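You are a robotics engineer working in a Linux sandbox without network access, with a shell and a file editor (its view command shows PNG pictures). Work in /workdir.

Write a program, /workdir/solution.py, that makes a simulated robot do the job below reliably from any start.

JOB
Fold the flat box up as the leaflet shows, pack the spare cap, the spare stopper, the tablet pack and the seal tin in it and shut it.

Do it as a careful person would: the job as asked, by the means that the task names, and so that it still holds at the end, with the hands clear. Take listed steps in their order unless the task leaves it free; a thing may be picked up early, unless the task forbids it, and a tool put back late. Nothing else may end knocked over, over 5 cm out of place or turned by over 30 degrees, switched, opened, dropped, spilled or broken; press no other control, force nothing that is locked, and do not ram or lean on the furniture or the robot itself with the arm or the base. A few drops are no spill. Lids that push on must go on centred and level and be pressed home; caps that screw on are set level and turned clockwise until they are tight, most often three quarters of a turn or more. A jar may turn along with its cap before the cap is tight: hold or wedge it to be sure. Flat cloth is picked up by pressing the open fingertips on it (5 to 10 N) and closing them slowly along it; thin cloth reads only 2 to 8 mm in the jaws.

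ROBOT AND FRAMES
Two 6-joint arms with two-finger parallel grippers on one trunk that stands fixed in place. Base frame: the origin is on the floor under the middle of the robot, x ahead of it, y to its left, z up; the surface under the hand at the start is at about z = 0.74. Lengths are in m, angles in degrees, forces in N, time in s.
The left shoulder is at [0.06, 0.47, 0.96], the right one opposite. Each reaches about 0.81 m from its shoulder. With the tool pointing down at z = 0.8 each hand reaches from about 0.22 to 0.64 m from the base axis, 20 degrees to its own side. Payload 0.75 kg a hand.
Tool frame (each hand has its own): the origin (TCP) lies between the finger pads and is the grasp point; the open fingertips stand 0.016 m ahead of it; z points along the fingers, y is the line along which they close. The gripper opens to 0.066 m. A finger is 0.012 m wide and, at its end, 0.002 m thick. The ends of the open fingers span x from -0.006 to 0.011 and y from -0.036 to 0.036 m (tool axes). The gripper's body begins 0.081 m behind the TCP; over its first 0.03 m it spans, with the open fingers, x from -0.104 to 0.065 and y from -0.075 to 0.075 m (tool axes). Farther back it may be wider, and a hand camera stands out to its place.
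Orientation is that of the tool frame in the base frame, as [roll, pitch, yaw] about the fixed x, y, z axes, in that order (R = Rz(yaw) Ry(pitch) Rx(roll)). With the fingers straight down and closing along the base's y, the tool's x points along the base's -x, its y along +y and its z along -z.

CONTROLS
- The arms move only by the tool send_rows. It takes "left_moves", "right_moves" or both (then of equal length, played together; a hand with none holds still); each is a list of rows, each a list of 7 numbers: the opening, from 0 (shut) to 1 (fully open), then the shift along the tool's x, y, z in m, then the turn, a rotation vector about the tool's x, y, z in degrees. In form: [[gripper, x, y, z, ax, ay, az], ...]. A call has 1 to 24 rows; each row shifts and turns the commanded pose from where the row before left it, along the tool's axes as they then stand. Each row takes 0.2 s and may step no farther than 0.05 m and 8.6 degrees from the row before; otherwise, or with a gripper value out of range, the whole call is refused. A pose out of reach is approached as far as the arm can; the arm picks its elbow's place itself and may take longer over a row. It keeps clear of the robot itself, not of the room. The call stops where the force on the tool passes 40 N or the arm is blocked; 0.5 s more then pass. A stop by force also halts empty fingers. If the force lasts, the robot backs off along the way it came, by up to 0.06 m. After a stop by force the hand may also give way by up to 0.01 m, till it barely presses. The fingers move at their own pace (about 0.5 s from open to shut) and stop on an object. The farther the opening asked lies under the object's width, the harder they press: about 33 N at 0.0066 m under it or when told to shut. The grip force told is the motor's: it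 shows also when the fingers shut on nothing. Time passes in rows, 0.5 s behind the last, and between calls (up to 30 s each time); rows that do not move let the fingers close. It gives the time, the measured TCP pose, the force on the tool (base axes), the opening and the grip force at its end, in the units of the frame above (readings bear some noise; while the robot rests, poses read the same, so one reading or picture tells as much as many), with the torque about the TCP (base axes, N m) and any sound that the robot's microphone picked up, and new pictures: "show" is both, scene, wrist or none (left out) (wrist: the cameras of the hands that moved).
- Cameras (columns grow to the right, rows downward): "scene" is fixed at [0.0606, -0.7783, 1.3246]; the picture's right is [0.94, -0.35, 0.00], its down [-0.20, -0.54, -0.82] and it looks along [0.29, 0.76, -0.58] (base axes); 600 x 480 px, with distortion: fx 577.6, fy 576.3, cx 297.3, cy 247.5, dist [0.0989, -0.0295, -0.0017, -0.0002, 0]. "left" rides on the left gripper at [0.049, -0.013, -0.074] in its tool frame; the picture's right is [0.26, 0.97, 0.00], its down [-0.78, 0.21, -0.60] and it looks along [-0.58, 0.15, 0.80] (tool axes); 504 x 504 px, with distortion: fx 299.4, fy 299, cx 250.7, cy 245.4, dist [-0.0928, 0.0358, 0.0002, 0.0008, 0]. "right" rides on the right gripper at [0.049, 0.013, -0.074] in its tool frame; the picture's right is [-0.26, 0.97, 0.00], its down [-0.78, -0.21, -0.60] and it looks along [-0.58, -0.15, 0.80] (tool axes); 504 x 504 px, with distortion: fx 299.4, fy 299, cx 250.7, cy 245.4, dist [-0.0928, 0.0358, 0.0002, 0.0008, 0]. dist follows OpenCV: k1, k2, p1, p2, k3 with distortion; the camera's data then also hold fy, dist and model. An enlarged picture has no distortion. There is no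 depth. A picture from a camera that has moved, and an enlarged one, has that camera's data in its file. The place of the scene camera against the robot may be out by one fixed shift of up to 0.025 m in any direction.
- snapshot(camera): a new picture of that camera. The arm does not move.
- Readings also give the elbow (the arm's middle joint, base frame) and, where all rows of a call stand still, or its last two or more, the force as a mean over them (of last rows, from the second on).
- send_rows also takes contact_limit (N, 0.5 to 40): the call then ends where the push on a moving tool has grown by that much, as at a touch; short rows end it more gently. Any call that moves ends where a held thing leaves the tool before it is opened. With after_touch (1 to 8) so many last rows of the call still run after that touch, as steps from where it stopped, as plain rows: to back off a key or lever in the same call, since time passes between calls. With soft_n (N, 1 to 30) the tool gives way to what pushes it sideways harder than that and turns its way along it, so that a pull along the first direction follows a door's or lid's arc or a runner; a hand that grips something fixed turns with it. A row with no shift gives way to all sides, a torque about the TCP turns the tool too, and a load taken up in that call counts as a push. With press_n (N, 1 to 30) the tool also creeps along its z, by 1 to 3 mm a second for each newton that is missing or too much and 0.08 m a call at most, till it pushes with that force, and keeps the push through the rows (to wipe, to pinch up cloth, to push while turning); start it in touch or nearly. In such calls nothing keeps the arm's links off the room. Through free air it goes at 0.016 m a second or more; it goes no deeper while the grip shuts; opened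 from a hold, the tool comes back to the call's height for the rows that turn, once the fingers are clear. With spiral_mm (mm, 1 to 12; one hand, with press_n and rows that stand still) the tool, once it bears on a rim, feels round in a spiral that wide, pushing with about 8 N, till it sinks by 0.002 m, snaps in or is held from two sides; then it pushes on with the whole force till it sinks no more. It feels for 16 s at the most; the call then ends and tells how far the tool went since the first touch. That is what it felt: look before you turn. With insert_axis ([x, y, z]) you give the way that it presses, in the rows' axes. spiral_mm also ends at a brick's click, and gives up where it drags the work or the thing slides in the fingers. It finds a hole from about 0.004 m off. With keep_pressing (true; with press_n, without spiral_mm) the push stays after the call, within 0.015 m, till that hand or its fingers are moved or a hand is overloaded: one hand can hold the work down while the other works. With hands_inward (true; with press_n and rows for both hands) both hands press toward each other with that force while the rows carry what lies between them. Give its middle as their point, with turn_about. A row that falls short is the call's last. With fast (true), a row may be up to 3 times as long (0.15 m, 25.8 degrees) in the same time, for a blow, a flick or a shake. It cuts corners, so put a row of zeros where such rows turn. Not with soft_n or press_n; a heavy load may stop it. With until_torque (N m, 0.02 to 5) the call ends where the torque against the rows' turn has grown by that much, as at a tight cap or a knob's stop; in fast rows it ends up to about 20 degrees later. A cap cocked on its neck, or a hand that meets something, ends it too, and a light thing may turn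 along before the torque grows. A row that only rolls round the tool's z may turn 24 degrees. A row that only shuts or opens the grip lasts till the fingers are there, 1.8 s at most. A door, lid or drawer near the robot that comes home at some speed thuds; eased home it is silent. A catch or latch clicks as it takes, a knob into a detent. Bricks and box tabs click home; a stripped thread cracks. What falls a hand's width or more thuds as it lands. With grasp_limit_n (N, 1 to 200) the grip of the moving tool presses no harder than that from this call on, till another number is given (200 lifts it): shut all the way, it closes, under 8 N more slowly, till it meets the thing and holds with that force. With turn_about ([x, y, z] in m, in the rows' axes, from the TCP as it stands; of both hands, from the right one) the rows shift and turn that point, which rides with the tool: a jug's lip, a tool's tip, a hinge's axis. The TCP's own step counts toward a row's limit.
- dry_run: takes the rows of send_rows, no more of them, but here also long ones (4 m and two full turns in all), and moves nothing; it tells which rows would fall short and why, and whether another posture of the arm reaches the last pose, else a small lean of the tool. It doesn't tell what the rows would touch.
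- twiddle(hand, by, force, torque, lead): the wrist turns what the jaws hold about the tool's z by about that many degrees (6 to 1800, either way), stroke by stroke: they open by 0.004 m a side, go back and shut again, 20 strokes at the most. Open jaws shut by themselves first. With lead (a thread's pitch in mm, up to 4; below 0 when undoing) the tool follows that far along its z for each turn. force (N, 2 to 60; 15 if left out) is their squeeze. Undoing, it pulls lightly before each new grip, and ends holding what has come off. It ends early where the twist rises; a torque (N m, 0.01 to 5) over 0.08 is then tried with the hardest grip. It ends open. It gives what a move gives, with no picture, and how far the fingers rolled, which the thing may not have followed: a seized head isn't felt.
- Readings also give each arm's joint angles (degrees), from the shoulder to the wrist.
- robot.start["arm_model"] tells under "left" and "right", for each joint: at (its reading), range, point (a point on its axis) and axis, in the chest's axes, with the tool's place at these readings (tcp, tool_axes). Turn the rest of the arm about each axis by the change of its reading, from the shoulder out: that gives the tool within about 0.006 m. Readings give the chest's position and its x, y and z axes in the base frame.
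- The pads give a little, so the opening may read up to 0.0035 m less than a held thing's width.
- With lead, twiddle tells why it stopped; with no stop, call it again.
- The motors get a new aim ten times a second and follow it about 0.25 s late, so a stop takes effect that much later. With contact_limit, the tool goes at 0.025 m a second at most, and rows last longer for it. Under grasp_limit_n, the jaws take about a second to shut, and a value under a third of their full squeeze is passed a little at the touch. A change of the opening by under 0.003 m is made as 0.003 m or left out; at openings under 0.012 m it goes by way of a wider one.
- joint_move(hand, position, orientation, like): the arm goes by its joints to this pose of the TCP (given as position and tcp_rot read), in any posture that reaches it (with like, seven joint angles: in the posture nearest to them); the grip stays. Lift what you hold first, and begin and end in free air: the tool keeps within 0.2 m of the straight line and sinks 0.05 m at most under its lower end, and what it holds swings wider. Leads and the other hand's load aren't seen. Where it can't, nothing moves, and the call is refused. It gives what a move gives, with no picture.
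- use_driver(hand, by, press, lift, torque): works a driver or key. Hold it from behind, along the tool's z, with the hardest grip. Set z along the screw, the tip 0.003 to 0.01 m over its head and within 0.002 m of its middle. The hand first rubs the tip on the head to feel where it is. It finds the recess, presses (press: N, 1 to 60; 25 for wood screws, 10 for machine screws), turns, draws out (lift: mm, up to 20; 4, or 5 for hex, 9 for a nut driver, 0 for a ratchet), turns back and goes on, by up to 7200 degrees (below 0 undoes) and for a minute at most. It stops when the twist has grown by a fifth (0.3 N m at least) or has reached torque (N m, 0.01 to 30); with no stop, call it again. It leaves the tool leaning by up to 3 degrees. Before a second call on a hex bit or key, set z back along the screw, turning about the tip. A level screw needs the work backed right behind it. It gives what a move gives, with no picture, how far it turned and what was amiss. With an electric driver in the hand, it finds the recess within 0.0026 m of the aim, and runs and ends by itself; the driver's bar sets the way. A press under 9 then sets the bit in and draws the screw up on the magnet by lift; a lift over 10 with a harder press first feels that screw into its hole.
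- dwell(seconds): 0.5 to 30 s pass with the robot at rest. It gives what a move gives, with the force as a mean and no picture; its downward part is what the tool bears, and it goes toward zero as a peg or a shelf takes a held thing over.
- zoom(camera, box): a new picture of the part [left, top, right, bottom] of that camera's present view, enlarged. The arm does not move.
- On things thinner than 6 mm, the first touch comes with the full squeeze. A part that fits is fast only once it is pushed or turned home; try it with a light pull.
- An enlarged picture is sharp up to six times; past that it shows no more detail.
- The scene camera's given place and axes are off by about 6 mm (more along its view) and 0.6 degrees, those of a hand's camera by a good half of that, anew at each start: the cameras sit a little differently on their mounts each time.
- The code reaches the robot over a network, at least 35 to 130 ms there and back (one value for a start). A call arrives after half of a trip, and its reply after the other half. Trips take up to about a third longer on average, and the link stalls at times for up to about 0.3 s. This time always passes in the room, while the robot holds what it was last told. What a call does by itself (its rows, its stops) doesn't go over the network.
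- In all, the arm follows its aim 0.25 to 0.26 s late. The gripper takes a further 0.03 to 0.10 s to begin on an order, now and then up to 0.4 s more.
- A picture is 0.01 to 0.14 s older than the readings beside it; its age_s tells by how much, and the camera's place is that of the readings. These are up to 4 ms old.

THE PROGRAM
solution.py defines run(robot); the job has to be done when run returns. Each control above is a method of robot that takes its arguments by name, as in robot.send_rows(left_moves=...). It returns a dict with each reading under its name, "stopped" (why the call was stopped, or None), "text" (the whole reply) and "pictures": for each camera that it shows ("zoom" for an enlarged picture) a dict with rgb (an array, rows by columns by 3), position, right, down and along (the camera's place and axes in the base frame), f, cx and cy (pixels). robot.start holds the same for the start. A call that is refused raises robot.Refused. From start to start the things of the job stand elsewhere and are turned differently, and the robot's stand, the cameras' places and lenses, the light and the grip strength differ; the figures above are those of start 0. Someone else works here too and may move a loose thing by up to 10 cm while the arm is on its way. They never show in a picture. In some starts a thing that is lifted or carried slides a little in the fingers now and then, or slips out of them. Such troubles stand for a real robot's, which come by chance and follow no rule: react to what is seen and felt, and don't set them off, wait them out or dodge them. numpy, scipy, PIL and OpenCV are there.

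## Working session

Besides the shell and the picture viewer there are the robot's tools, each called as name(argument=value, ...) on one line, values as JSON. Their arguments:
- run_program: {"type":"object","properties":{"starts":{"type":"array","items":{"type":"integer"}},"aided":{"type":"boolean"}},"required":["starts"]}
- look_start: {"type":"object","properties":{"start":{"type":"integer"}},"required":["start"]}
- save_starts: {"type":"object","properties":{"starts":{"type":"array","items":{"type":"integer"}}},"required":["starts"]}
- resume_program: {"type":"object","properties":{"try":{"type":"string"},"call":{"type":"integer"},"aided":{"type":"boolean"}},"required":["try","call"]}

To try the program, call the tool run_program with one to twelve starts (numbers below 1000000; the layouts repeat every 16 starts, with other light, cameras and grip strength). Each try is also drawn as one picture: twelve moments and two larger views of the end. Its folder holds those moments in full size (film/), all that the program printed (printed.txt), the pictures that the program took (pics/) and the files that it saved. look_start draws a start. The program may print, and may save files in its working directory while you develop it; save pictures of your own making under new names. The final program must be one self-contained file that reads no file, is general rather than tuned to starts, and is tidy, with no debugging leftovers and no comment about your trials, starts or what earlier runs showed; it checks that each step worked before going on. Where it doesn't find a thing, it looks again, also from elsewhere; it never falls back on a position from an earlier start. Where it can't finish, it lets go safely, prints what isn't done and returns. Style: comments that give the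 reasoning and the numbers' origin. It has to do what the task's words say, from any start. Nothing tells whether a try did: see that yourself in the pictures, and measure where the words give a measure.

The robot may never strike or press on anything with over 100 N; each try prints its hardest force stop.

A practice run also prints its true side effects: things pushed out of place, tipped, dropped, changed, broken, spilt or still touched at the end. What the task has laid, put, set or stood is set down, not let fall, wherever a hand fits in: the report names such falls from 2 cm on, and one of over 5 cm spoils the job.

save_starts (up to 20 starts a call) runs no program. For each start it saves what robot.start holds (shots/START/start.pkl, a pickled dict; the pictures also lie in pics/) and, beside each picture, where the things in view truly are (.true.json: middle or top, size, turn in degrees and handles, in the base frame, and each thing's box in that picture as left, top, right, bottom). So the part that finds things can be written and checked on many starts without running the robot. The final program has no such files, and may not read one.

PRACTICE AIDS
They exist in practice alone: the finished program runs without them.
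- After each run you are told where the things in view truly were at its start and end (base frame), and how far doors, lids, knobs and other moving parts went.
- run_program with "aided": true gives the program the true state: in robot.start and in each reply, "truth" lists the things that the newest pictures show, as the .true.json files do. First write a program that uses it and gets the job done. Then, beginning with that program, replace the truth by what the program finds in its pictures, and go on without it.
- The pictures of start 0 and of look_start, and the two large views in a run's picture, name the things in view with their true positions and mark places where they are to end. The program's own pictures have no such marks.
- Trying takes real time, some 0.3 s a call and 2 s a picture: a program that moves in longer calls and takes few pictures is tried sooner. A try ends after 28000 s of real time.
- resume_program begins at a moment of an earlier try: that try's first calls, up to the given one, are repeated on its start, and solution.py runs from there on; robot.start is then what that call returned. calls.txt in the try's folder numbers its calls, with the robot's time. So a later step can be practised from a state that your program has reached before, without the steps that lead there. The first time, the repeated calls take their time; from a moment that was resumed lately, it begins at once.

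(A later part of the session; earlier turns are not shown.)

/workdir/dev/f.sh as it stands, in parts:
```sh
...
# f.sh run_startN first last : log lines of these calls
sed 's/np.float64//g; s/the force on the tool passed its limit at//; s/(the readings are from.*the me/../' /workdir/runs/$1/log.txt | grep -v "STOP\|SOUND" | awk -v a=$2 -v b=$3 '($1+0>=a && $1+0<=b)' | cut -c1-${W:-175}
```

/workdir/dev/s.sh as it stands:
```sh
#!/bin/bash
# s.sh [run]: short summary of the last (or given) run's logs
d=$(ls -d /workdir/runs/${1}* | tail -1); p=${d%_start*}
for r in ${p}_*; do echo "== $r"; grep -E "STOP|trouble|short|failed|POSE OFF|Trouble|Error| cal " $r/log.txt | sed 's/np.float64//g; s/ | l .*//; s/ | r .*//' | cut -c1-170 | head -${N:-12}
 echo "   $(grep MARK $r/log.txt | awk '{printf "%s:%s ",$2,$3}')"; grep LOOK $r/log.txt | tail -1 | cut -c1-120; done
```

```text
truly, at the start (base frame, m): flat box middle [0.477, 0.079, 0.741], turned 177.0 degrees; spare cap middle [0.576, 0.312, 0.752], turned -142.0 degrees; flat box inside top [0.476, 0.078, 0.743], turned 177.0 degrees; spare stopper middle [0.334, 0.334, 0.753], turned -81.0 degrees; tablet pack middle [0.359, -0.299, 0.75], turned -102.0 degrees; seal tin middle [0.286, -0.188, 0.749], turned 53.0 degrees; flat box right lid wing middle [0.364, -0.105, 0.741], turned to 0.0 degrees (shut 90.0, open 0.0); flat box right back ear middle [0.359, -0.01, 0.741], turned to 0.0 degrees (shut 90.0, open 0.0); flat box lid middle [0.468, -0.107, 0.741], turned to 0.0 degrees (shut 90.0, open 0.0); flat box lid flap middle [0.464, -0.193, 0.741], turned to 0.0 degrees (shut 90.0, open 0.0); flat box back wall middle [0.472, -0.016, 0.741], turned to -0.0 degrees (shut 90.0, open 0.0); flat box right front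 ear middle [0.368, 0.182, 0.741], turned to -0.0 degrees (shut 90.0, open 0.0); flat box right side middle [0.363, 0.085, 0.741], turned to 0.0 degrees (shut 90.0, open 0.0); flat box inner wall middle [0.483, 0.224, 0.741], turned to 0.0 degrees (shut 90.0, open 0.0); flat box wall top middle [0.482, 0.2, 0.741], turned to -0.0 degrees (shut 90.0, open 0.0); flat box front wall middle [0.481, 0.175, 0.741], turned to -0.0 degrees (shut 90.0, open 0.0)
truly, at the end (base frame, m): flat box inside top [0.4, 0.058, 0.743], turned -179.0 degrees; flat box wall top middle [0.399, 0.131, 0.785], turned to 85.7 degrees (shut 90.0, open 0.0); flat box front wall middle [0.398, 0.134, 0.763], turned to 89.3 degrees (shut 90.0, open 0.0); flat box inner wall middle [0.399, 0.127, 0.764], turned to 93.3 degrees (shut 90.0, open 0.0); flat box lid flap middle [0.399, 0.122, 0.761], turned to 84.1 degrees (shut 90.0, open 0.0); flat box lid middle [0.4, 0.052, 0.781], turned to 95.4 degrees (shut 90.0, open 0.0); flat box back wall middle [0.401, -0.016, 0.763], turned to 87.3 degrees (shut 90.0, open 0.0); flat box right side middle [0.308, 0.058, 0.763], turned to 89.6 degrees (shut 90.0, open 0.0); flat box left side middle [0.491, 0.061, 0.763], turned to 89.6 degrees (shut 90.0, open 0.0); box leaflet middle [0.774, 0.23, 0.873], turned -100.0 degrees
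truly, parts that move: flat box right lid wing turns from 90 (shut) to 0 (open) degrees: 0 at the start, 0 to 169 on the way, 97.5 at the end; flat box right back ear turns from 90 (shut) to 0 (open) degrees: 0 at the start, -0.3 to 158 on the way, 89.5 at the end; flat box lid turns from 90 (shut) to 0 (open) degrees: 0 at the start, -0.2 to 95.4 on the way, 95.4 at the end; flat box lid flap turns from 90 (shut) to 0 (open) degrees: 0 at the start, 0 to 106.4 on the way, 84.1 at the end; flat box back wall turns from 90 (shut) to 0 (open) degrees: -0 at the start, -0.1 to 90.6 on the way, 87.3 at the end; flat box right front ear turns from 90 (shut) to 0 (open) degrees: -0 at the start, -0.3 to 149.8 on the way, 89.5 at the end; flat box right side turns from 90 (shut) to 0 (open) degrees: 0 at the start, 0 to 134.3 on the way, 89.6 at the end; flat box inner wall turns from 90 (shut) to 0 (open) degrees: 0 at the start, 0 to 110.5 on the way, 93.3 at the end

start 166: the program ran to its end; ended at 1478 s after 611 calls; force stops 0; side effects: none; picture: runs/117_start166/film.png
truly, at the start (base frame, m): flat box middle [0.438, 0.118, 0.741], turned -170.0 degrees; spare cap middle [0.323, 0.348, 0.752], turned -53.0 degrees; flat box inside top [0.439, 0.117, 0.743], turned -170.0 degrees; spare stopper middle [0.619, 0.274, 0.753], turned 70.0 degrees; tablet pack middle [0.324, -0.269, 0.75], turned 22.0 degrees; flat box right front ear middle [0.311, 0.196, 0.741], turned to -0.0 degrees (shut 90.0, open 0.0); flat box wall top middle [0.418, 0.237, 0.741], turned to -0.0 degrees (shut 90.0, open 0.0); flat box inner wall middle [0.414, 0.261, 0.741], turned to 0.0 degrees (shut 90.0, open 0.0); flat box front wall middle [0.422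, 0.213, 0.741], turned to -0.0 degrees (shut 90.0, open 0.0); flat box right lid wing middle [0.368, -0.085, 0.741], turned to 0.0 degrees (shut 90.0, open 0.0); flat box right back ear middle [0.343, 0.006, 0.741], turned to 0.0 degrees (shut 90.0, open 0.0); flat box right side middle [0.327, 0.099, 0.741], turned to 0.0 degrees (shut 90.0, open 0.0); flat box lid middle [0.469, -0.065, 0.741], turned to 0.0 degrees (shut 90.0, open 0.0); flat box left front ear middle [0.533, 0.234, 0.741], turned to -0.0 degrees (shut 90.0, open 0.0); flat box back wall middle [0.454, 0.024, 0.741], turned to -0.0 degrees (shut 90.0, open 0.0); flat box lid flap middle [0.484, -0.15, 0.741], turned to 0.0 degrees (shut 90.0, open 0.0)
truly, at the end (base frame, m): flat box middle [0.404, 0.047, 0.741], turned -179.0 degrees; flat box inside top [0.404, 0.046, 0.743], turned -179.0 degrees; flat box wall top middle [0.402, 0.118, 0.785], turned to 87.0 degrees (shut 90.0, open 0.0); flat box front wall middle [0.402, 0.122, 0.763], turned to 89.3 degrees (shut 90.0, open 0.0); flat box inner wall middle [0.402, 0.115, 0.764], turned to 92.1 degrees (shut 90.0, open 0.0); flat box lid flap middle [0.402, 0.11, 0.762], turned to 84.4 degrees (shut 90.0, open 0.0); flat box lid middle [0.404, 0.04, 0.782], turned to 95.1 degrees (shut 90.0, open 0.0); flat box back wall middle [0.405, -0.028, 0.763], turned to 87.3 degrees (shut 90.0, open 0.0); flat box right back ear middle [0.338, -0.025, 0.763], turned to 89.4 degrees (shut 90.0, open 0.0); flat box right side middle [0.312, 0.045, 0.763], turned to 89.6 degrees (shut 90.0, open 0.0); flat box left side middle [0.495, 0.049, 0.763], turned to 89.6 degrees (shut 90.0, open 0.0); box leaflet middle [0.761, -0.057, 0.873], turned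 -103.0 degrees
truly, parts that move: flat box right front ear turns from 90 (shut) to 0 (open) degrees: -0 at the start, -0.4 to 153 on the way, 89.5 at the end; flat box wall top turns from 90 (shut) to 0 (open) degrees: -0 at the start, -0 to 88.8 on the way, 87 at the end; flat box inner wall turns from 90 (shut) to 0 (open) degrees: 0 at the start, 0 to 110 on the way, 92.1 at the end; flat box front wall turns from 90 (shut) to 0 (open) degrees: -0 at the start, -0.1 to 90.7 on the way, 89.3 at the end; flat box right lid wing turns from 90 (shut) to 0 (open) degrees: 0 at the start, 0 to 168.2 on the way, 97.1 at the end; flat box right back ear turns from 90 (shut) to 0 (open) degrees: 0 at the start, -0.4 to 156.1 on the way, 89.4 at the end; flat box right side turns from 90 (shut) to 0 (open) degrees: 0 at the start, 0 to 134.3 on the way, 89.6 at the end; flat box lid turns from 90 (shut) to 0 (open) degrees: 0 at the start, -0.2 to 95.1 on the way, 95.1 at the end

start 167: the program ran to its end; ended at 1487 s after 635 calls; force stops 2, the hardest at 40 N; side effects: none; picture: runs/117_start167/film.png
truly, at the start (base frame, m): flat box middle [0.262, 0.054, 0.741], turned -142.0 degrees; spare cap middle [0.294, 0.502, 0.752], turned -33.0 degrees; flat box inside top [0.263, 0.052, 0.743], turned -142.0 degrees; spare stopper middle [0.512, 0.422, 0.753], turned -165.0 degrees; tablet pack middle [0.311, -0.273, 0.75], turned 162.0 degrees; seal tin middle [0.468, -0.297, 0.749], turned -6.0 degrees; flat box left front ear middle [0.29, 0.2, 0.741], turned to -0.0 degrees (shut 90.0, open 0.0); flat box back wall middle [0.321, -0.022, 0.741], turned to -0.0 degrees (shut 90.0, open 0.0); flat box right back ear middle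 [0.232, -0.091, 0.741], turned to 0.0 degrees (shut 90.0, open 0.0); flat box left side middle [0.351, 0.124, 0.741], turned to 0.0 degrees (shut 90.0, open 0.0); flat box lid middle [0.377, -0.093, 0.741], turned to 0.0 degrees (shut 90.0, open 0.0); flat box right lid wing middle [0.297, -0.159, 0.741], turned to 0.0 degrees (shut 90.0, open 0.0); flat box right side middle [0.173, -0.016, 0.741], turned to 0.0 degrees (shut 90.0, open 0.0); flat box left back ear middle [0.409, 0.049, 0.741], turned to 0.0 degrees (shut 90.0, open 0.0); flat box left lid wing middle [0.46, -0.031, 0.741], turned to 0.0 degrees (shut 90.0, open 0.0); flat box lid flap middle [0.43, -0.16, 0.741], turned to 0.0 degrees (shut 90.0, open 0.0)
truly, at the end (base frame, m): flat box inside top [0.401, 0.045, 0.743], turned -178.0 degrees; flat box wall top middle [0.398, 0.118, 0.785], turned to 85.4 degrees (shut 90.0, open 0.0); flat box front wall middle [0.398, 0.121, 0.763], turned to 89.3 degrees (shut 90.0, open 0.0); flat box inner wall middle [0.398, 0.114, 0.764], turned to 93.7 degrees (shut 90.0, open 0.0); flat box lid flap middle [0.399, 0.11, 0.761], turned to 84.1 degrees (shut 90.0, open 0.0); flat box lid middle [0.401, 0.04, 0.781], turned to 95.4 degrees (shut 90.0, open 0.0); flat box back wall middle [0.404, -0.028, 0.763], turned to 87.3 degrees (shut 90.0, open 0.0); flat box right lid wing middle [0.316, 0.039, 0.765], turned to 96.0 degrees (shut 90.0, open 0.0); flat box right side middle [0.309, 0.043, 0.763], turned to 89.7 degrees (shut 90.0, open 0.0); flat box left side middle [0.493, 0.05, 0.763], turned to 89.7 degrees (shut 90.0, open 0.0); box leaflet middle [0.683, 0.107, 0.873], turned -74.0 degrees
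truly, parts that move: flat box left front ear turns from 90 (shut) to 0 (open) degrees: -0 at the start, -0 to 145.9 on the way, 89.5 at the end; flat box back wall turns from 90 (shut) to 0 (open) degrees: -0 at the start, -0.3 to 90.6 on the way, 87.3 at the end; flat box right back ear turns from 90 (shut) to 0 (open) degrees: 0 at the start, -1.2 to 151.2 on the way, 89.5 at the end; flat box left side turns from 90 (shut) to 0 (open) degrees: 0 at the start, 0 to 131 on the way, 89.7 at the end; flat box lid turns from 90 (shut) to 0 (open) degrees: 0 at the start, 0 to 95.4 on the way, 95.4 at the end; flat box right lid wing turns from 90 (shut) to 0 (open) degrees: 0 at the start, 0 to 166.1 on the way, 96 at the end; flat box right side turns from 90 (shut) to 0 (open) degrees: 0 at the start, 0 to 134.8 on the way, 89.7 at the end; flat box left back ear turns from 90 (shut) to 0 (open) degrees: 0 at the start, 0 to 147.4 on the way, 89.5 at the end

start 168: the program ran to its end; ended at 1507 s after 629 calls; force stops 0; side effects: none; picture: runs/117_start168/film.png
truly, at the start (base frame, m): flat box middle [0.428, 0.036, 0.741], turned 162.0 degrees; spare cap middle [0.396, 0.285, 0.752], turned 46.0 degrees; flat box inside top [0.428, 0.035, 0.743], turned 162.0 degrees; spare stopper middle [0.605, 0.239, 0.753], turned -156.0 degrees; tablet pack middle [0.49, -0.366, 0.75], turned 28.0 degrees; seal tin middle [0.586, -0.264, 0.749], turned -66.0 degrees; flat box lid middle [0.37, -0.141, 0.741], turned to 0.0 degrees (shut 90.0, open 0.0); flat box lid flap middle [0.343, -0.222, 0.741], turned to 0.0 degrees (shut 90.0, open 0.0); flat box left lid wing middle [0.467, -0.176, 0.741], turned to 0.0 degrees (shut 90.0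, open 0.0); flat box back wall middle [0.398, -0.055, 0.741], turned to -0.0 degrees (shut 90.0, open 0.0); flat box right lid wing middle [0.271, -0.111, 0.741], turned to 0.0 degrees (shut 90.0, open 0.0); flat box left back ear middle [0.506, -0.09, 0.741], turned to 0.0 degrees (shut 90.0, open 0.0); flat box right front ear middle [0.352, 0.165, 0.741], turned to -0.0 degrees (shut 90.0, open 0.0); flat box right back ear middle [0.291, -0.019, 0.741], turned to 0.0 degrees (shut 90.0, open 0.0); flat box wall top middle [0.466, 0.151, 0.741], turned to -0.0 degrees (shut 90.0, open 0.0); flat box inner wall middle [0.474, 0.174, 0.741], turned to 0.0 degrees (shut 90.0, open 0.0)
truly, at the end (base frame, m): flat box middle [0.399, 0.047, 0.741], turned -179.0 degrees; flat box inside top [0.399, 0.045, 0.743], turned -179.0 degrees; flat box wall top middle [0.399, 0.118, 0.785], turned to 87.8 degrees (shut 90.0, open 0.0); flat box front wall middle [0.398, 0.121, 0.763], turned to 89.3 degrees (shut 90.0, open 0.0); flat box inner wall middle [0.399, 0.114, 0.764], turned to 91.2 degrees (shut 90.0, open 0.0); flat box lid flap middle [0.399, 0.11, 0.761], turned to 84.1 degrees (shut 90.0, open 0.0); flat box lid middle [0.4, 0.04, 0.781], turned to 95.4 degrees (shut 90.0, open 0.0); flat box back wall middle [0.4, -0.028, 0.763], turned to 87.3 degrees (shut 90.0, open 0.0); flat box right side middle [0.308, 0.046, 0.763], turned to 89.6 degrees (shut 90.0, open 0.0); flat box left lid wing middle [0.484, 0.043, 0.765], turned to 100.1 degrees (shut 90.0, open 0.0); flat box left side middle [0.491, 0.048, 0.763], turned to 89.6 degrees (shut 90.0, open 0.0)
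truly, parts that move: flat box lid turns from 90 (shut) to 0 (open) degrees: 0 at the start, -0.2 to 95.4 on the way, 95.4 at the end; flat box lid flap turns from 90 (shut) to 0 (open) degrees: 0 at the start, 0 to 106.2 on the way, 84.1 at the end; flat box left lid wing turns from 90 (shut) to 0 (open) degrees: 0 at the start, 0 to 172 on the way, 100.1 at the end; flat box back wall turns from 90 (shut) to 0 (open) degrees: -0 at the start, -0.1 to 90.6 on the way, 87.3 at the end; flat box right lid wing turns from 90 (shut) to 0 (open) degrees: 0 at the start, 0 to 170.3 on the way, 98.6 at the end; flat box left back ear turns from 90 (shut) to 0 (open) degrees: 0 at the start, 0 to 149.8 on the way, 89.4 at the end; flat box right front ear turns from 90 (shut) to 0 (open) degrees: -0 at the start, -0.3 to 152.4 on the way, 89.5 at the end; flat box right back ear turns from 90 (shut) to 0 (open) degrees: 0 at the start, -0.1 to 152.9 on the way, 89.4 at the end

start 169: the program ran to its end; ended at 1515 s after 612 calls; force stops 0; side effects: none; picture: runs/117_start169/film.png
truly, at the start (base frame, m): flat box middle [0.377, 0.015, 0.741], turned 146.0 degrees; spare cap middle [0.48, 0.215, 0.752], turned -104.0 degrees; flat box inside top [0.376, 0.014, 0.743], turned 146.0 degrees; spare stopper middle [0.323, 0.345, 0.753], turned -115.0 degrees; tablet pack middle [0.417, -0.319, 0.75], turned 32.0 degrees; seal tin middle [0.44, -0.419, 0.749], turned 129.0 degrees; flat box right front ear middle [0.338, 0.159, 0.741], turned to -0.0 degrees (shut 90.0, open 0.0); flat box right side middle [0.283, 0.078, 0.741], turned to 0.0 degrees (shut 90.0, open 0.0); flat box front wall middle [0.43, 0.095, 0.741], turned to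 -0.0 degrees (shut 90.0, open 0.0); flat box wall top middle [0.444, 0.115, 0.741], turned to -0.0 degrees (shut 90.0, open 0.0); flat box inner wall middle [0.458, 0.136, 0.741], turned to 0.0 degrees (shut 90.0, open 0.0); flat box lid middle [0.273, -0.14, 0.741], turned to 0.0 degrees (shut 90.0, open 0.0); flat box back wall middle [0.323, -0.064, 0.741], turned to -0.0 degrees (shut 90.0, open 0.0); flat box left lid wing middle [0.357, -0.199, 0.741], turned to 0.0 degrees (shut 90.0, open 0.0); flat box right back ear middle [0.23, -0.001, 0.741], turned to 0.0 degrees (shut 90.0, open 0.0); flat box left back ear middle [0.418, -0.127, 0.741], turned to 0.0 degrees (shut 90.0, open 0.0)
truly, at the end (base frame, m): flat box middle [0.4, 0.046, 0.741], turned -176.0 degrees; flat box inside top [0.4, 0.044, 0.743], turned -176.0 degrees; flat box wall top middle [0.395, 0.117, 0.785], turned to 87.3 degrees (shut 90.0, open 0.0); flat box front wall middle [0.395, 0.12, 0.763], turned to 89.3 degrees (shut 90.0, open 0.0); flat box inner wall middle [0.395, 0.113, 0.764], turned to 91.8 degrees (shut 90.0, open 0.0); flat box lid flap middle [0.396, 0.109, 0.761], turned to 84.1 degrees (shut 90.0, open 0.0); flat box lid middle [0.4, 0.039, 0.781], turned to 95.4 degrees (shut 90.0, open 0.0); flat box back wall middle [0.405, -0.029, 0.763], turned to 87.3 degrees (shut 90.0, open 0.0); flat box right lid wing middle [0.316, 0.035, 0.765], turned to 98.4 degrees (shut 90.0, open 0.0); flat box right side middle [0.309, 0.04, 0.763], turned to 89.6 degrees (shut 90.0, open 0.0); flat box left side middle [0.491, 0.052, 0.763], turned to 89.6 degrees (shut 90.0, open 0.0); box leaflet middle [0.69, -0.093, 0.873], turned -81.0 degrees
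truly, parts that move: flat box right front ear turns from 90 (shut) to 0 (open) degrees: -0 at the start, -0.9 to 152.5 on the way, 89.5 at the end; flat box right side turns from 90 (shut) to 0 (open) degrees: 0 at the start, 0 to 134.6 on the way, 89.6 at the end; flat box front wall turns from 90 (shut) to 0 (open) degrees: -0 at the start, -0.2 to 90.7 on the way, 89.3 at the end; flat box wall top turns from 90 (shut) to 0 (open) degrees: -0 at the start, -0 to 89.1 on the way, 87.3 at the end; flat box inner wall turns from 90 (shut) to 0 (open) degrees: 0 at the start, 0 to 110.5 on the way, 91.8 at the end; flat box lid turns from 90 (shut) to 0 (open) degrees: 0 at the start, -0.2 to 95.4 on the way, 95.4 at the end; flat box back wall turns from 90 (shut) to 0 (open) degrees: -0 at the start, -0.3 to 90.6 on the way, 87.3 at the end; flat box left lid wing turns from 90 (shut) to 0 (open) degrees: 0 at the start, 0 to 172 on the way, 100.2 at the end

start 170: the program ran to its end; ended at 1634 s after 690 calls; force stops 0; side effects: none; picture: runs/117_start170/film.png
truly, at the start (base frame, m): flat box middle [0.482, 0.003, 0.741], turned 179.0 degrees; spare cap middle [0.469, 0.332, 0.752], turned -46.0 degrees; flat box inside top [0.482, 0.002, 0.743], turned 179.0 degrees; spare stopper middle [0.555, 0.281, 0.753], turned -69.0 degrees; tablet pack middle [0.461, -0.352, 0.75], turned -155.0 degrees; seal tin middle [0.664, -0.297, 0.749], turned -140.0 degrees; flat box right lid wing middle [0.375, -0.183, 0.741], turned to 0.0 degrees (shut 90.0, open 0.0); flat box right back ear middle [0.367, -0.089, 0.741], turned to 0.0 degrees (shut 90.0, open 0.0); flat box right front ear middle [0.371, 0.104, 0.741], turned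 to -0.0 degrees (shut 90.0, open 0.0); flat box inner wall middle [0.485, 0.148, 0.741], turned to 0.0 degrees (shut 90.0, open 0.0); flat box wall top middle [0.485, 0.124, 0.741], turned to -0.0 degrees (shut 90.0, open 0.0); flat box front wall middle [0.484, 0.099, 0.741], turned to -0.0 degrees (shut 90.0, open 0.0); flat box right side middle [0.369, 0.006, 0.741], turned to 0.0 degrees (shut 90.0, open 0.0); flat box lid middle [0.478, -0.183, 0.741], turned to 0.0 degrees (shut 90.0, open 0.0); flat box back wall middle [0.48, -0.092, 0.741], turned to -0.0 degrees (shut 90.0, open 0.0); flat box lid flap middle [0.476, -0.269, 0.741], turned to 0.0 degrees (shut 90.0, open 0.0)
truly, at the end (base frame, m): flat box inside top [0.407, 0.039, 0.743], turned 179.0 degrees; flat box wall top middle [0.408, 0.112, 0.785], turned to 88.6 degrees (shut 90.0, open 0.0); flat box front wall middle [0.408, 0.115, 0.763], turned to 89.3 degrees (shut 90.0, open 0.0); flat box inner wall middle [0.408, 0.108, 0.764], turned to 90.5 degrees (shut 90.0, open 0.0); flat box lid flap middle [0.408, 0.103, 0.761], turned to 84.1 degrees (shut 90.0, open 0.0); flat box lid middle [0.407, 0.034, 0.781], turned to 95.4 degrees (shut 90.0, open 0.0); flat box back wall middle [0.406, -0.034, 0.763], turned to 87.3 degrees (shut 90.0, open 0.0); flat box right lid wing middle [0.322, 0.037, 0.765], turned to 97.5 degrees (shut 90.0, open 0.0); flat box right side middle [0.315, 0.042, 0.763], turned to 89.6 degrees (shut 90.0, open 0.0); flat box left side middle [0.499, 0.039, 0.763], turned to 89.6 degrees (shut 90.0, open 0.0)
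truly, parts that move: flat box right lid wing turns from 90 (shut) to 0 (open) degrees: 0 at the start, 0 to 168.6 on the way, 97.5 at the end; flat box right back ear turns from 90 (shut) to 0 (open) degrees: 0 at the start, -1 to 155.4 on the way, 89.4 at the end; flat box right front ear turns from 90 (shut) to 0 (open) degrees: -0 at the start, -1 to 153.2 on the way, 89.5 at the end; flat box inner wall turns from 90 (shut) to 0 (open) degrees: 0 at the start, 0 to 110.5 on the way, 90.5 at the end; flat box wall top turns from 90 (shut) to 0 (open) degrees: -0 at the start, -0 to 90.5 on the way, 88.6 at the end; flat box front wall turns from 90 (shut) to 0 (open) degrees: -0 at the start, -0.1 to 90.6 on the way, 89.3 at the end; flat box right side turns from 90 (shut) to 0 (open) degrees: 0 at the start, 0 to 134.7 on the way, 89.6 at the end; flat box lid turns from 90 (shut) to 0 (open) degrees: 0 at the start, -0.2 to 95.4 on the way, 95.4 at the end

start 171: the program ran to its end; ended at 1417 s after 593 calls; force stops 0; side effects: none; picture: runs/117_start171/film.png
truly, at the start (base frame, m): flat box middle [0.335, -0.06, 0.741], turned 144.0 degrees; spare cap middle [0.437, 0.304, 0.752], turned -21.0 degrees; flat box inside top [0.334, -0.061, 0.743], turned 144.0 degrees; spare stopper middle [0.473, 0.177, 0.753], turned 8.0 degrees; tablet pack middle [0.52, -0.399, 0.75], turned 26.0 degrees; seal tin middle [0.303, -0.39, 0.749], turned -85.0 degrees; flat box left lid wing middle [0.307, -0.274, 0.741], turned to 0.0 degrees (shut 90.0, open 0.0); flat box left back ear middle [0.37, -0.203, 0.741], turned to 0.0 degrees (shut 90.0, open 0.0); flat box right front ear middle [0.301, 0.086, 0.741], turned to -0.0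 degrees (shut 90.0, open 0.0); flat box lid middle [0.225, -0.21, 0.741], turned to -0.0 degrees (shut 90.0, open 0.0); flat box left side middle [0.426, -0.127, 0.741], turned to 0.0 degrees (shut 90.0, open 0.0); flat box right side middle [0.243, 0.007, 0.741], turned to 0.0 degrees (shut 90.0, open 0.0); flat box back wall middle [0.278, -0.137, 0.741], turned to -0.0 degrees (shut 90.0, open 0.0); flat box front wall middle [0.391, 0.017, 0.741], turned to -0.0 degrees (shut 90.0, open 0.0); flat box lid flap middle [0.174, -0.28, 0.741], turned to 0.0 degrees (shut 90.0, open 0.0); flat box wall top middle [0.406, 0.037, 0.741], turned to -0.0 degrees (shut 90.0, open 0.0)
truly, at the end (base frame, m): flat box inside top [0.389, 0.052, 0.743], turned 178.0 degrees; flat box wall top middle [0.391, 0.124, 0.785], turned to 87.6 degrees (shut 90.0, open 0.0); flat box front wall middle [0.391, 0.128, 0.763], turned to 89.3 degrees (shut 90.0, open 0.0); flat box inner wall middle [0.391, 0.121, 0.764], turned to 91.4 degrees (shut 90.0, open 0.0); flat box lid flap middle [0.391, 0.116, 0.761], turned to 84.1 degrees (shut 90.0, open 0.0); flat box lid middle [0.389, 0.046, 0.781], turned to 95.4 degrees (shut 90.0, open 0.0); flat box back wall middle [0.387, -0.022, 0.763], turned to 87.3 degrees (shut 90.0, open 0.0); flat box right side middle [0.298, 0.056, 0.763], turned to 89.6 degrees (shut 90.0, open 0.0); flat box left side middle [0.481, 0.051, 0.763], turned to 89.6 degrees (shut 90.0, open 0.0); box leaflet middle [0.729, -0.024, 0.873], turned -76.0 degrees
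truly, parts that move: flat box left lid wing turns from 90 (shut) to 0 (open) degrees: 0 at the start, 0 to 172 on the way, 100 at the end; flat box left back ear turns from 90 (shut) to 0 (open) degrees: 0 at the start, -0.9 to 148.8 on the way, 89.4 at the end; flat box right front ear turns from 90 (shut) to 0 (open) degrees: -0 at the start, -0.3 to 152.4 on the way, 89.5 at the end; flat box lid turns from 90 (shut) to 0 (open) degrees: -0 at the start, -0.2 to 95.4 on the way, 95.4 at the end; flat box left side turns from 90 (shut) to 0 (open) degrees: 0 at the start, 0 to 134.6 on the way, 89.6 at the end; flat box right side turns from 90 (shut) to 0 (open) degrees: 0 at the start, 0 to 134.2 on the way, 89.6 at the end; flat box back wall turns from 90 (shut) to 0 (open) degrees: -0 at the start, -0.1 to 90.6 on the way, 87.3 at the end; flat box front wall turns from 90 (shut) to 0 (open) degrees: -0 at the start, -0.1 to 90.7 on the way, 89.3 at the end

start 172: the program ran to its end; ended at 1425 s after 582 calls; force stops 0; side effects: none; picture: runs/117_start172/film.png
truly, at the start (base frame, m): flat box middle [0.457, -0.028, 0.741], turned -153.0 degrees; spare cap middle [0.533, 0.376, 0.752], turned -80.0 degrees; flat box inside top [0.458, -0.03, 0.743], turned -153.0 degrees; spare stopper middle [0.29, 0.368, 0.753], turned 58.0 degrees; tablet pack middle [0.464, -0.368, 0.75], turned -80.0 degrees; seal tin middle [0.334, -0.224, 0.749], turned -11.0 degrees; flat box inner wall middle [0.392, 0.101, 0.741], turned to 0.0 degrees (shut 90.0, open 0.0); flat box wall top middle [0.403, 0.079, 0.741], turned to -0.0 degrees (shut 90.0, open 0.0); flat box front wall middle [0.414, 0.057, 0.741], turned to -0.0 degrees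 (shut 90.0, open 0.0); flat box right side middle [0.356, -0.079, 0.741], turned to 0.0 degrees (shut 90.0, open 0.0); flat box left front ear middle [0.514, 0.11, 0.741], turned to -0.0 degrees (shut 90.0, open 0.0); flat box right back ear middle [0.399, -0.164, 0.741], turned to 0.0 degrees (shut 90.0, open 0.0); flat box right front ear middle [0.312, 0.008, 0.741], turned to -0.0 degrees (shut 90.0, open 0.0); flat box back wall middle [0.5, -0.114, 0.741], turned to -0.0 degrees (shut 90.0, open 0.0); flat box right lid wing middle [0.45, -0.244, 0.741], turned to 0.0 degrees (shut 90.0, open 0.0); flat box left side middle [0.558, 0.023, 0.741], turned to 0.0 degrees (shut 90.0, open 0.0)
truly, at the end (base frame, m): flat box middle [0.386, 0.048, 0.741], turned -177.0 degrees; flat box inside top [0.386, 0.046, 0.743], turned -177.0 degrees; flat box wall top middle [0.382, 0.119, 0.785], turned to 87.3 degrees (shut 90.0, open 0.0); flat box front wall middle [0.382, 0.122, 0.763], turned to 89.3 degrees (shut 90.0, open 0.0); flat box inner wall middle [0.383, 0.115, 0.764], turned to 91.7 degrees (shut 90.0, open 0.0); flat box lid flap middle [0.383, 0.11, 0.761], turned to 84.1 degrees (shut 90.0, open 0.0); flat box lid middle [0.387, 0.041, 0.781], turned to 95.4 degrees (shut 90.0, open 0.0); flat box back wall middle [0.39, -0.027, 0.763], turned to 87.3 degrees (shut 90.0, open 0.0); flat box right side middle [0.295, 0.043, 0.763], turned to 89.7 degrees (shut 90.0, open 0.0); flat box left side middle [0.478, 0.053, 0.763], turned to 89.7 degrees (shut 90.0, open 0.0)
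truly, parts that move: flat box inner wall turns from 90 (shut) to 0 (open) degrees: 0 at the start, 0 to 110.5 on the way, 91.7 at the end; flat box wall top turns from 90 (shut) to 0 (open) degrees: -0 at the start, -0 to 89.2 on the way, 87.3 at the end; flat box front wall turns from 90 (shut) to 0 (open) degrees: -0 at the start, -0.1 to 90.7 on the way, 89.3 at the end; flat box right side turns from 90 (shut) to 0 (open) degrees: 0 at the start, 0 to 134.4 on the way, 89.7 at the end; flat box left front ear turns from 90 (shut) to 0 (open) degrees: -0 at the start, -0.6 to 147.5 on the way, 89.5 at the end; flat box right back ear turns from 90 (shut) to 0 (open) degrees: 0 at the start, -0.6 to 156.1 on the way, 89.5 at the end; flat box right front ear turns from 90 (shut) to 0 (open) degrees: -0 at the start, -0.6 to 152.1 on the way, 89.5 at the end; flat box back wall turns from 90 (shut) to 0 (open) degrees: -0 at the start, -0.1 to 90.6 on the way, 87.3 at the end

start 173: the program ran to its end; ended at 1462 s after 611 calls; force stops 1, the hardest at 40 N; side effects: none; picture: runs/117_start173/film.png
truly, at the start (base frame, m): flat box middle [0.341, 0.115, 0.741], turned -168.0 degrees; spare cap middle [0.33, 0.317, 0.752], turned -31.0 degrees; flat box inside top [0.342, 0.113, 0.743], turned -168.0 degrees; spare stopper middle [0.517, 0.333, 0.753], turned 110.0 degrees; tablet pack middle [0.292, -0.293, 0.75], turned 172.0 degrees; seal tin middle [0.445, -0.245, 0.749], turned -119.0 degrees; flat box inner wall middle [0.312, 0.257, 0.741], turned to 0.0 degrees (shut 90.0, open 0.0); flat box wall top middle [0.317, 0.233, 0.741], turned to -0.0 degrees (shut 90.0, open 0.0); flat box left front ear middle [0.432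, 0.233, 0.741], turned to -0.0 degrees (shut 90.0, open 0.0); flat box front wall middle [0.322, 0.209, 0.741], turned to -0.0 degrees (shut 90.0, open 0.0); flat box left side middle [0.452, 0.138, 0.741], turned to 0.0 degrees (shut 90.0, open 0.0); flat box lid middle [0.379, -0.068, 0.741], turned to 0.0 degrees (shut 90.0, open 0.0); flat box back wall middle [0.361, 0.021, 0.741], turned to -0.0 degrees (shut 90.0, open 0.0); flat box right lid wing middle [0.278, -0.091, 0.741], turned to 0.0 degrees (shut 90.0, open 0.0); flat box right front ear middle [0.211, 0.188, 0.741], turned to -0.0 degrees (shut 90.0, open 0.0); flat box right back ear middle [0.25, -0.001, 0.741], turned to 0.0 degrees (shut 90.0, open 0.0)
truly, at the end (base frame, m): flat box inside top [0.408, 0.064, 0.743], turned -176.0 degrees; flat box wall top middle [0.403, 0.137, 0.785], turned to 87.5 degrees (shut 90.0, open 0.0); flat box front wall middle [0.402, 0.14, 0.763], turned to 89.3 degrees (shut 90.0, open 0.0); flat box inner wall middle [0.403, 0.133, 0.764], turned to 91.6 degrees (shut 90.0, open 0.0); flat box lid flap middle [0.403, 0.129, 0.761], turned to 84.1 degrees (shut 90.0, open 0.0); flat box lid middle [0.408, 0.059, 0.781], turned to 95.4 degrees (shut 90.0, open 0.0); flat box back wall middle [0.414, -0.009, 0.763], turned to 87.3 degrees (shut 90.0, open 0.0); box leaflet middle [0.639, -0.073, 0.873], turned -81.0 degrees; flat box right lid wing middle [0.324, 0.055, 0.765], turned to 97.3 degrees (shut 90.0, open 0.0); flat box left side middle [0.499, 0.073, 0.763], turned to 89.6 degrees (shut 90.0, open 0.0); flat box right side middle [0.317, 0.059, 0.763], turned to 89.6 degrees (shut 90.0, open 0.0)
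truly, parts that move: flat box inner wall turns from 90 (shut) to 0 (open) degrees: 0 at the start, 0 to 110.6 on the way, 91.6 at the end; flat box wall top turns from 90 (shut) to 0 (open) degrees: -0 at the start, -0 to 89.3 on the way, 87.5 at the end; flat box left front ear turns from 90 (shut) to 0 (open) degrees: -0 at the start, -0.1 to 148.6 on the way, 89.5 at the end; flat box front wall turns from 90 (shut) to 0 (open) degrees: -0 at the start, -0.2 to 90.7 on the way, 89.3 at the end; flat box left side turns from 90 (shut) to 0 (open) degrees: 0 at the start, 0 to 133.6 on the way, 89.6 at the end; flat box lid turns from 90 (shut) to 0 (open) degrees: 0 at the start, -0.2 to 95.4 on the way, 95.4 at the end; flat box back wall turns from 90 (shut) to 0 (open) degrees: -0 at the start, -0.2 to 90.6 on the way, 87.3 at the end; flat box right lid wing turns from 90 (shut) to 0 (open) degrees: 0 at the start, 0 to 168.1 on the way, 97.3 at the end
```

```bash
cd /workdir; cp final_116.py solution.py; N=10 dev/s.sh 117 | grep -v " cal " | cut -c1-220
```

```text
== /workdir/runs/117_start157
   survey:58 clear_table:123 sides:201 ears:281 front:337 wings:429 flap:459 back:490 fill:572 shut:605 
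605 LOOK [399.8  73.6] 4.9 back=88 lid=92(95) flap=85
== /workdir/runs/117_start162
610 LOOK [401.2  48.9] 2.1 back=90(87) lid=92(95) flap=84 POSE OFF [0.1 3.2] -0.5
   survey:57 clear_table:122 sides:218 ears:279 front:334 wings:426 flap:456 back:500 fill:577 shut:610 
610 LOOK [401.2  48.9] 2.1 back=90(87) lid=92(95) flap=84 POSE OFF [0.1 3.2] -0.5
== /workdir/runs/117_start164
   survey:58 clear_table:123 sides:215 ears:278 front:336 wings:428 flap:458 back:505 fill:582 shut:616 
616 LOOK [401.4  51.5] 1.2 back=89 lid=91(95) flap=84
== /workdir/runs/117_start165
   survey:58 clear_table:123 sides:228 ears:290 front:345 wings:424 flap:454 back:486 fill:559 shut:593 
593 LOOK [399.3  64.8] 1.8 back=89(87) lid=92(95) flap=85
== /workdir/runs/117_start166
594 LOOK [405.8  43.7] 0.7 lid=66 flap=60(54) POSE OFF [ 1.9 -2.7] 0.7
   survey:57 clear_table:122 sides:215 ears:278 front:336 wings:430 flap:460 back:505 fill:578 shut:611 
611 LOOK [403.2  45.9] 0.7 back=90(87) lid=91(95) flap=85
== /workdir/runs/117_start167
   STOP 195 stopped in row 19 (left hand): the force on the tool passed its limit at 40 N (the readings are from after the
195 ('trouble', 'stopped in row 19 (left hand): the force on the tool passed its limit at 40 N (the readings are from after the stop); the commanded pose is now the me') 
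   STOP 294 stopped in row 20 (left hand): the force on the tool passed its limit at 40 N (the readings are from after the
294 ('trouble', 'stopped in row 20 (left hand): the force on the tool passed its limit at 40 N (the readings are from after the stop); the commanded pose is now the me') 
   STOP 571 stopped in row 5 (right hand): the held thing left the tool; the commanded pose is now the measured one
571 ('trouble', 'stopped in row 5 (right hand): the held thing left the tool; the commanded pose is now the measured one') |  | d 1,-0 0
   survey:58 clear_table:108 sides:224 ears:286 front:346 wings:439 flap:469 back:513 fill:602 shut:635 
635 LOOK [398.2  42.9] 1.6 back=89 lid=92(95) flap=85
== /workdir/runs/117_start168
   survey:58 clear_table:127 sides:236 ears:300 front:355 wings:448 flap:478 back:523 fill:596 shut:629 
629 LOOK [400.2  48.1] 0.9 back=89 lid=91(95) flap=85
== /workdir/runs/117_start169
   survey:58 clear_table:108 sides:217 ears:281 front:336 wings:431 flap:461 back:506 fill:579 shut:612 
612 LOOK [398.9  46.5] 3.3 back=89 lid=92(95) flap=85 backEN=95(89)
== /workdir/runs/117_start170
250 LOOK [491.2  40. ] -8.9 sideN=77 POSE OFF [ 1.5 -3.7] 0.7
   survey:58 clear_table:127 sides:250 ears:355 front:411 wings:507 flap:537 back:583 fill:656 shut:690 
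690 LOOK [411.5  51.1] -0.3 back=89 lid=91(95) flap=85
== /workdir/runs/117_start171
593 LOOK [389.9  59.8] -1.1 back=90(87) lid=91(95) flap=85 POSE OFF [0.1 3.3] 0.6
   survey:58 clear_table:123 sides:227 ears:290 front:345 wings:423 flap:453 back:487 fill:560 shut:593 
593 LOOK [389.9  59.8] -1.1 back=90(87) lid=91(95) flap=85 POSE OFF [0.1 3.3] 0.6
== /workdir/runs/117_start172
   survey:58 clear_table:123 sides:219 ears:281 front:336 wings:415 flap:445 back:476 fill:549 shut:582 
582 LOOK [388.3  48. ] 3.2 back=90(87) lid=92(95) flap=85
== /workdir/runs/117_start173
   STOP 192 stopped in row 18 (left hand): the force on the tool passed its limit at 40 N (the readings are from after the
192 ('trouble', 'stopped in row 18 (left hand): the force on the tool passed its limit at 40 N (the readings are from after the stop); the commanded pose is now the me') 
   survey:58 clear_table:123 sides:233 ears:312 front:368 wings:443 flap:473 back:504 fill:578 shut:611 
611 LOOK [403.1  68.8] 4.5 back=89(87) lid=91(95) flap=84
```

```bash
cd /workdir; grep -n -A3 -B4 "STOP" runs/117_start167/log.txt runs/117_start173/log.txt | sed 's/np.float64//g' | cut -c1-260; echo; grep -h "peak" runs/117_*/log.txt | sed 's/np.float64//g' | cut -c1-230 | head -40
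```

```text
runs/117_start167/log.txt-26-172 ('arrange', 3, 25, array([415.,  24.]), 0) |  | d -0,-0 0 | 
runs/117_start167/log.txt-27-180 slid |  | d -6,-1 2 | l 1,17,5 e -8,-2,1 F -7,1,10 w32 r -3,-221,4 e 3,-4,-0 F 9,3,5 w30
runs/117_start167/log.txt-28-186 LOOK [407.7  23.8] 1.9 
runs/117_start167/log.txt-29-193 ('squeezed', (-2.6), 0, array([3.6, 0.6]), 10.8) |  | d 0,-2 -0 | l -80,32,3 e -1,2,1 F -4,7,27 w58
runs/117_start167/log.txt:30:   STOP 195 stopped in row 19 (left hand): the force on the tool passed its limit at 40 N (the readings are from after the
runs/117_start167/log.txt-31-195 ('trouble', 'stopped in row 19 (left hand): the force on the tool passed its limit at 40 N (the readings are from after the stop); the commanded pose is now the me') | sideN=9 | d 5,-3 -0 | l -95,31,28 e 0,0,0 F 5,-5,3 w53
runs/117_start167/log.txt-32-205 LOOK [416.3  19.2] 1.5 sideN=9
runs/117_start167/log.txt-33-213 edge |  | d -0,-0 0 | l -133,29,5 e 2,-1,1 F -8,3,5 w66 r 0,-31,5 e 0,-1,-1 F 10,6,19 w31
--
runs/117_start167/log.txt-49-286 LOOK [416.4  15.2] 0.9 backEN=94(87) backEF=85
runs/117_start167/log.txt-50-MARK ears 286
runs/117_start167/log.txt-51-== front
runs/117_start167/log.txt-52-292 ('squeezed', (-2.9), 0, array([3.6, 1. ]), 8.6) | backEF=85 | d -0,1 1 | l -1,126,3 e -1,3,1 F -3,4,25 w42
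runs/117_start167/log.txt:53:   STOP 294 stopped in row 20 (left hand): the force on the tool passed its limit at 40 N (the readings are from after the
runs/117_start167/log.txt-54-294 ('trouble', 'stopped in row 20 (left hand): the force on the tool passed its limit at 40 N (the readings are from after the stop); the commanded pose is now the me') | inner=8 | d 1,-2 1 | l 0,132,29 e 0,0,0 F 2,-3,1 w41
runs/117_start167/log.txt-55-305 LOOK [418.6  10.7] 1.2 front=2(-0) top=0 inner=6
runs/117_start167/log.txt-56-309 clamped | sideN=92 | d -7,-2 0 | r -99,-15,4 e -12,-3,-1 F -11,-13,27 w2
--
runs/117_start167/log.txt-112-549 ('tablet pack', 'close up', True, False) |  | d -0,-1 0 | r -103,-476,54 e -0,-0,-1 F 1,-0,4 w66
runs/117_start167/log.txt-113-551 ('tablet pack', 'gripped', 40.9, array([ 0.8, -1.6])) |  | d -0,-1 0 | r -106,-475,5 e -3,0,-2 F 3,1,5 w41
runs/117_start167/log.txt-114-567 ('seal tin', 'close up', True, False) |  | d 1,-0 0 | r 50,-480,56 e -1,2,1 F 8,1,-4 w66
runs/117_start167/log.txt-115-569 ('seal tin', 'gripped', 48.4, array([-0.2,  1. ])) |  | d 1,-0 0 | r 50,-482,6 e -2,-1,-1 F -1,0,3 w48
runs/117_start167/log.txt:116:   STOP 571 stopped in row 5 (right hand): the held thing left the tool; the commanded pose is now the measured one
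runs/117_start167/log.txt-117-571 ('trouble', 'stopped in row 5 (right hand): the held thing left the tool; the commanded pose is now the measured one') |  | d 1,-0 0 | r 25,-429,109 e 0,0,0 F -3,-2,-1 w19
runs/117_start167/log.txt-118-583 ('seal tin', 'close up', True, False) |  | d 1,-0 0 | r 37,-452,54 e -1,0,-1 F 8,3,-4 w66
runs/117_start167/log.txt-119-585 ('seal tin', 'gripped', 48.4, array([-0. , -0.5])) |  | d 1,-0 0 | r 35,-452,4 e -3,-0,-3 F -0,-0,5 w48
--
runs/117_start173/log.txt-25-169 ('arrange', -14, 25, array([427., 113.]), -14) |  | d 0,-0 0 | 
runs/117_start173/log.txt-26-177 slid |  | d -38,-6 10 | l -0,14,4 e -5,-9,-0 F -6,-3,8 w30 r 1,-220,4 e 13,-4,-0 F 10,4,10 w30
runs/117_start173/log.txt-27-183 LOOK [388.9 118.2] -3.1 
runs/117_start173/log.txt-28-190 ('squeezed', (-2.2), 0, array([2.7, 0.2]), 13.0) |  | d -2,-0 -1 | l -81,32,3 e -2,2,-0 F -2,3,27 w60
runs/117_start173/log.txt:29:   STOP 192 stopped in row 18 (left hand): the force on the tool passed its limit at 40 N (the readings are from after the
runs/117_start173/log.txt-30-192 ('trouble', 'stopped in row 18 (left hand): the force on the tool passed its limit at 40 N (the readings are from after the stop); the commanded pose is now the me') | sideN=8 | d 5,-2 -1 | l -97,31,28 e 0,0,0 F 5,-6,3 w57
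runs/117_start173/log.txt-31-202 LOOK [396.2 115.6] -3.8 sideN=9
runs/117_start173/log.txt-32-202 ('arrange', 8, 25, array([422., 109.]), -14) |  | d 0,-0 -0 | 

132 ('peak', 18.6) | sideF=31 | d 2,0 0 | l 75,31,3 e -1,1,-0 F 9,-4,31 w58
178 ('peak', 16.5) | sideN=30 | d 0,-1 -0 | l -74,32,3 e 1,2,-0 F -14,5,30 w57
289 ('peak', 10.1) | top=10 inner=22 | d 0,-4 -0 | l -0,116,3 e -0,-4,-0 F -5,11,31 w44
358 ('peak', 18.8) | wingF=31 | d 1,-0 -1 | r 60,-199,4 e -1,-1,0 F 13,6,29 w59
403 ('peak', 19.4) | wingN=30 | d -0,-1 -0 | r -62,-198,3 e 0,0,-0 F -14,-6,30 w56
438 ('peak', 16.3) | flap=30 | d -0,-2 0 | r -2,-230,3 e -2,-0,0 F -8,-15,30 w56
145 ('peak', 16.8) | sideF=31 | d -1,-0 1 | l 75,31,3 e -0,1,0 F 13,-7,32 w56
193 ('peak', 0.1) | sideN=6 | d 1,-0 0 | l -68,30,1 e 6,0,-2 F -12,6,26 w44
287 ('peak', 10.2) | top=9 inner=22 | d 2,-5 1 | l 2,116,3 e 2,-5,0 F -7,15,28 w43
358 ('peak', 16.1) | wingF=31 | d 1,-1 1 | r 63,-199,3 e -1,-1,-0 F 16,6,29 w57
400 ('peak', 17.3) | wingN=30 | d -2,-0 1 | r -64,-199,3 e 1,-1,-0 F -14,-7,27 w55
435 ('peak', 16.6) | flap=30 | d -1,-1 -0 | r -1,-232,3 e -1,0,-0 F -9,-14,28 w55
146 ('peak', 15.1) | sideF=31 | d -0,-0 0 | l 73,30,3 e -1,0,0 F 15,-9,29 w58
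190 ('peak', 14.9) | sideN=30 | d -1,0 0 | l -74,32,3 e 1,2,-0 F -12,5,30 w58
289 ('peak', 11.7) | top=10 inner=21 | d 1,-3 1 | l 0,116,3 e 0,-4,0 F -7,16,29 w44
359 ('peak', 19.8) | wingF=31 | d 1,-0 0 | r 61,-199,4 e -1,-1,-0 F 14,6,30 w58
404 ('peak', 15.4) | wingN=30 | d -1,0 0 | r -62,-199,3 e 0,-1,-0 F -16,-8,30 w57
437 ('peak', 14.5) | flap=30 | d -1,-1 -0 | r -0,-230,3 e -0,0,-0 F -10,-16,29 w59
159 ('peak', 14.0) | sideF=31 | d 0,0 1 | l 75,31,2 e -1,1,-1 F 13,-8,32 w58
203 ('peak', 14.4) | sideN=30 | d -1,0 0 | l -73,33,3 e 1,3,-0 F -15,12,30 w59
298 ('peak', 10.6) | top=12 inner=20 | d -1,0 1 | l -2,118,2 e -2,-3,-1 F -10,18,31 w44
369 ('peak', 14.5) | wingF=30 | d 1,1 0 | r 62,-198,4 e -0,-0,0 F 11,3,35 w59
400 ('peak', 13.4) | wingN=30 | d -0,0 0 | r -62,-197,3 e 0,1,0 F -14,-7,31 w57
433 ('peak', 14.5) | flap=30 | d -1,-1 0 | r 0,-229,3 e 0,0,0 F -8,-14,29 w60
146 ('peak', 19.5) | sideF=30 | d 2,1 -1 | l 74,31,3 e -1,1,0 F 13,-6,30 w58
190 ('peak', 0.1) | sideN=9 | d 2,1 0 | l -72,30,1 e 2,-0,-2 F -8,-0,23 w44
289 ('peak', 9.8) | top=10 inner=21 | d 1,-3 0 | l 0,115,3 e 0,-4,0 F -7,16,30 w44
359 ('peak', 18.7) | wingF=31 | d -1,1 -1 | r 58,-200,3 e -1,-2,-1 F 15,6,28 w57
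404 ('peak', 19.0) | wingN=30 | d -0,1 0 | r -63,-200,3 e 1,-2,-0 F -15,-8,28 w55
439 ('peak', 17.7) | flap=29 | d -0,0 -0 | r -1,-232,2 e -1,-1,-1 F -5,-12,28 w54
133 ('peak', 0.0) | sideF=10 | d -2,-2 0 | l 70,31,2 e -4,1,-1 F 5,-1,28 w44
368 ('peak', 12.9) | wingF=27 | d -3,-1 -0 | r 60,-200,2 e -2,-2,-1 F 15,5,28 w51
413 ('peak', 15.5) | wingN=27 | d -0,2 0 | r -65,-202,2 e -0,-4,-1 F -15,-6,27 w49
448 ('peak', 14.7) | flap=28 | d -0,2 1 | r -4,-231,2 e -4,-0,-1 F -9,-13,28 w51
163 ('peak', 19.2) | sideF=30 | d 3,1 -0 | l 76,31,3 e -0,1,-0 F 10,-4,33 w57
211 ('peak', 0.1) | sideN=8 | d 1,0 -1 | l -69,31,1 e 5,1,-2 F -9,3,24 w44
308 ('peak', 9.8) | top=11 inner=21 | d 2,-4 1 | l -0,116,3 e -0,-4,-0 F -7,16,29 w44
377 ('peak', 18.2) | wingF=31 | d 1,-0 -0 | r 63,-200,4 e -1,-2,0 F 13,4,32 w57
422 ('peak', 19.0) | wingN=30 | d -0,1 -0 | r -64,-198,3 e 1,-0,0 F -15,-7,29 w55
457 ('peak', 17.4) | flap=29 | d 0,-0 -1 | r -1,-231,3 e -1,-1,-0 F -1,-8,28 w53
```

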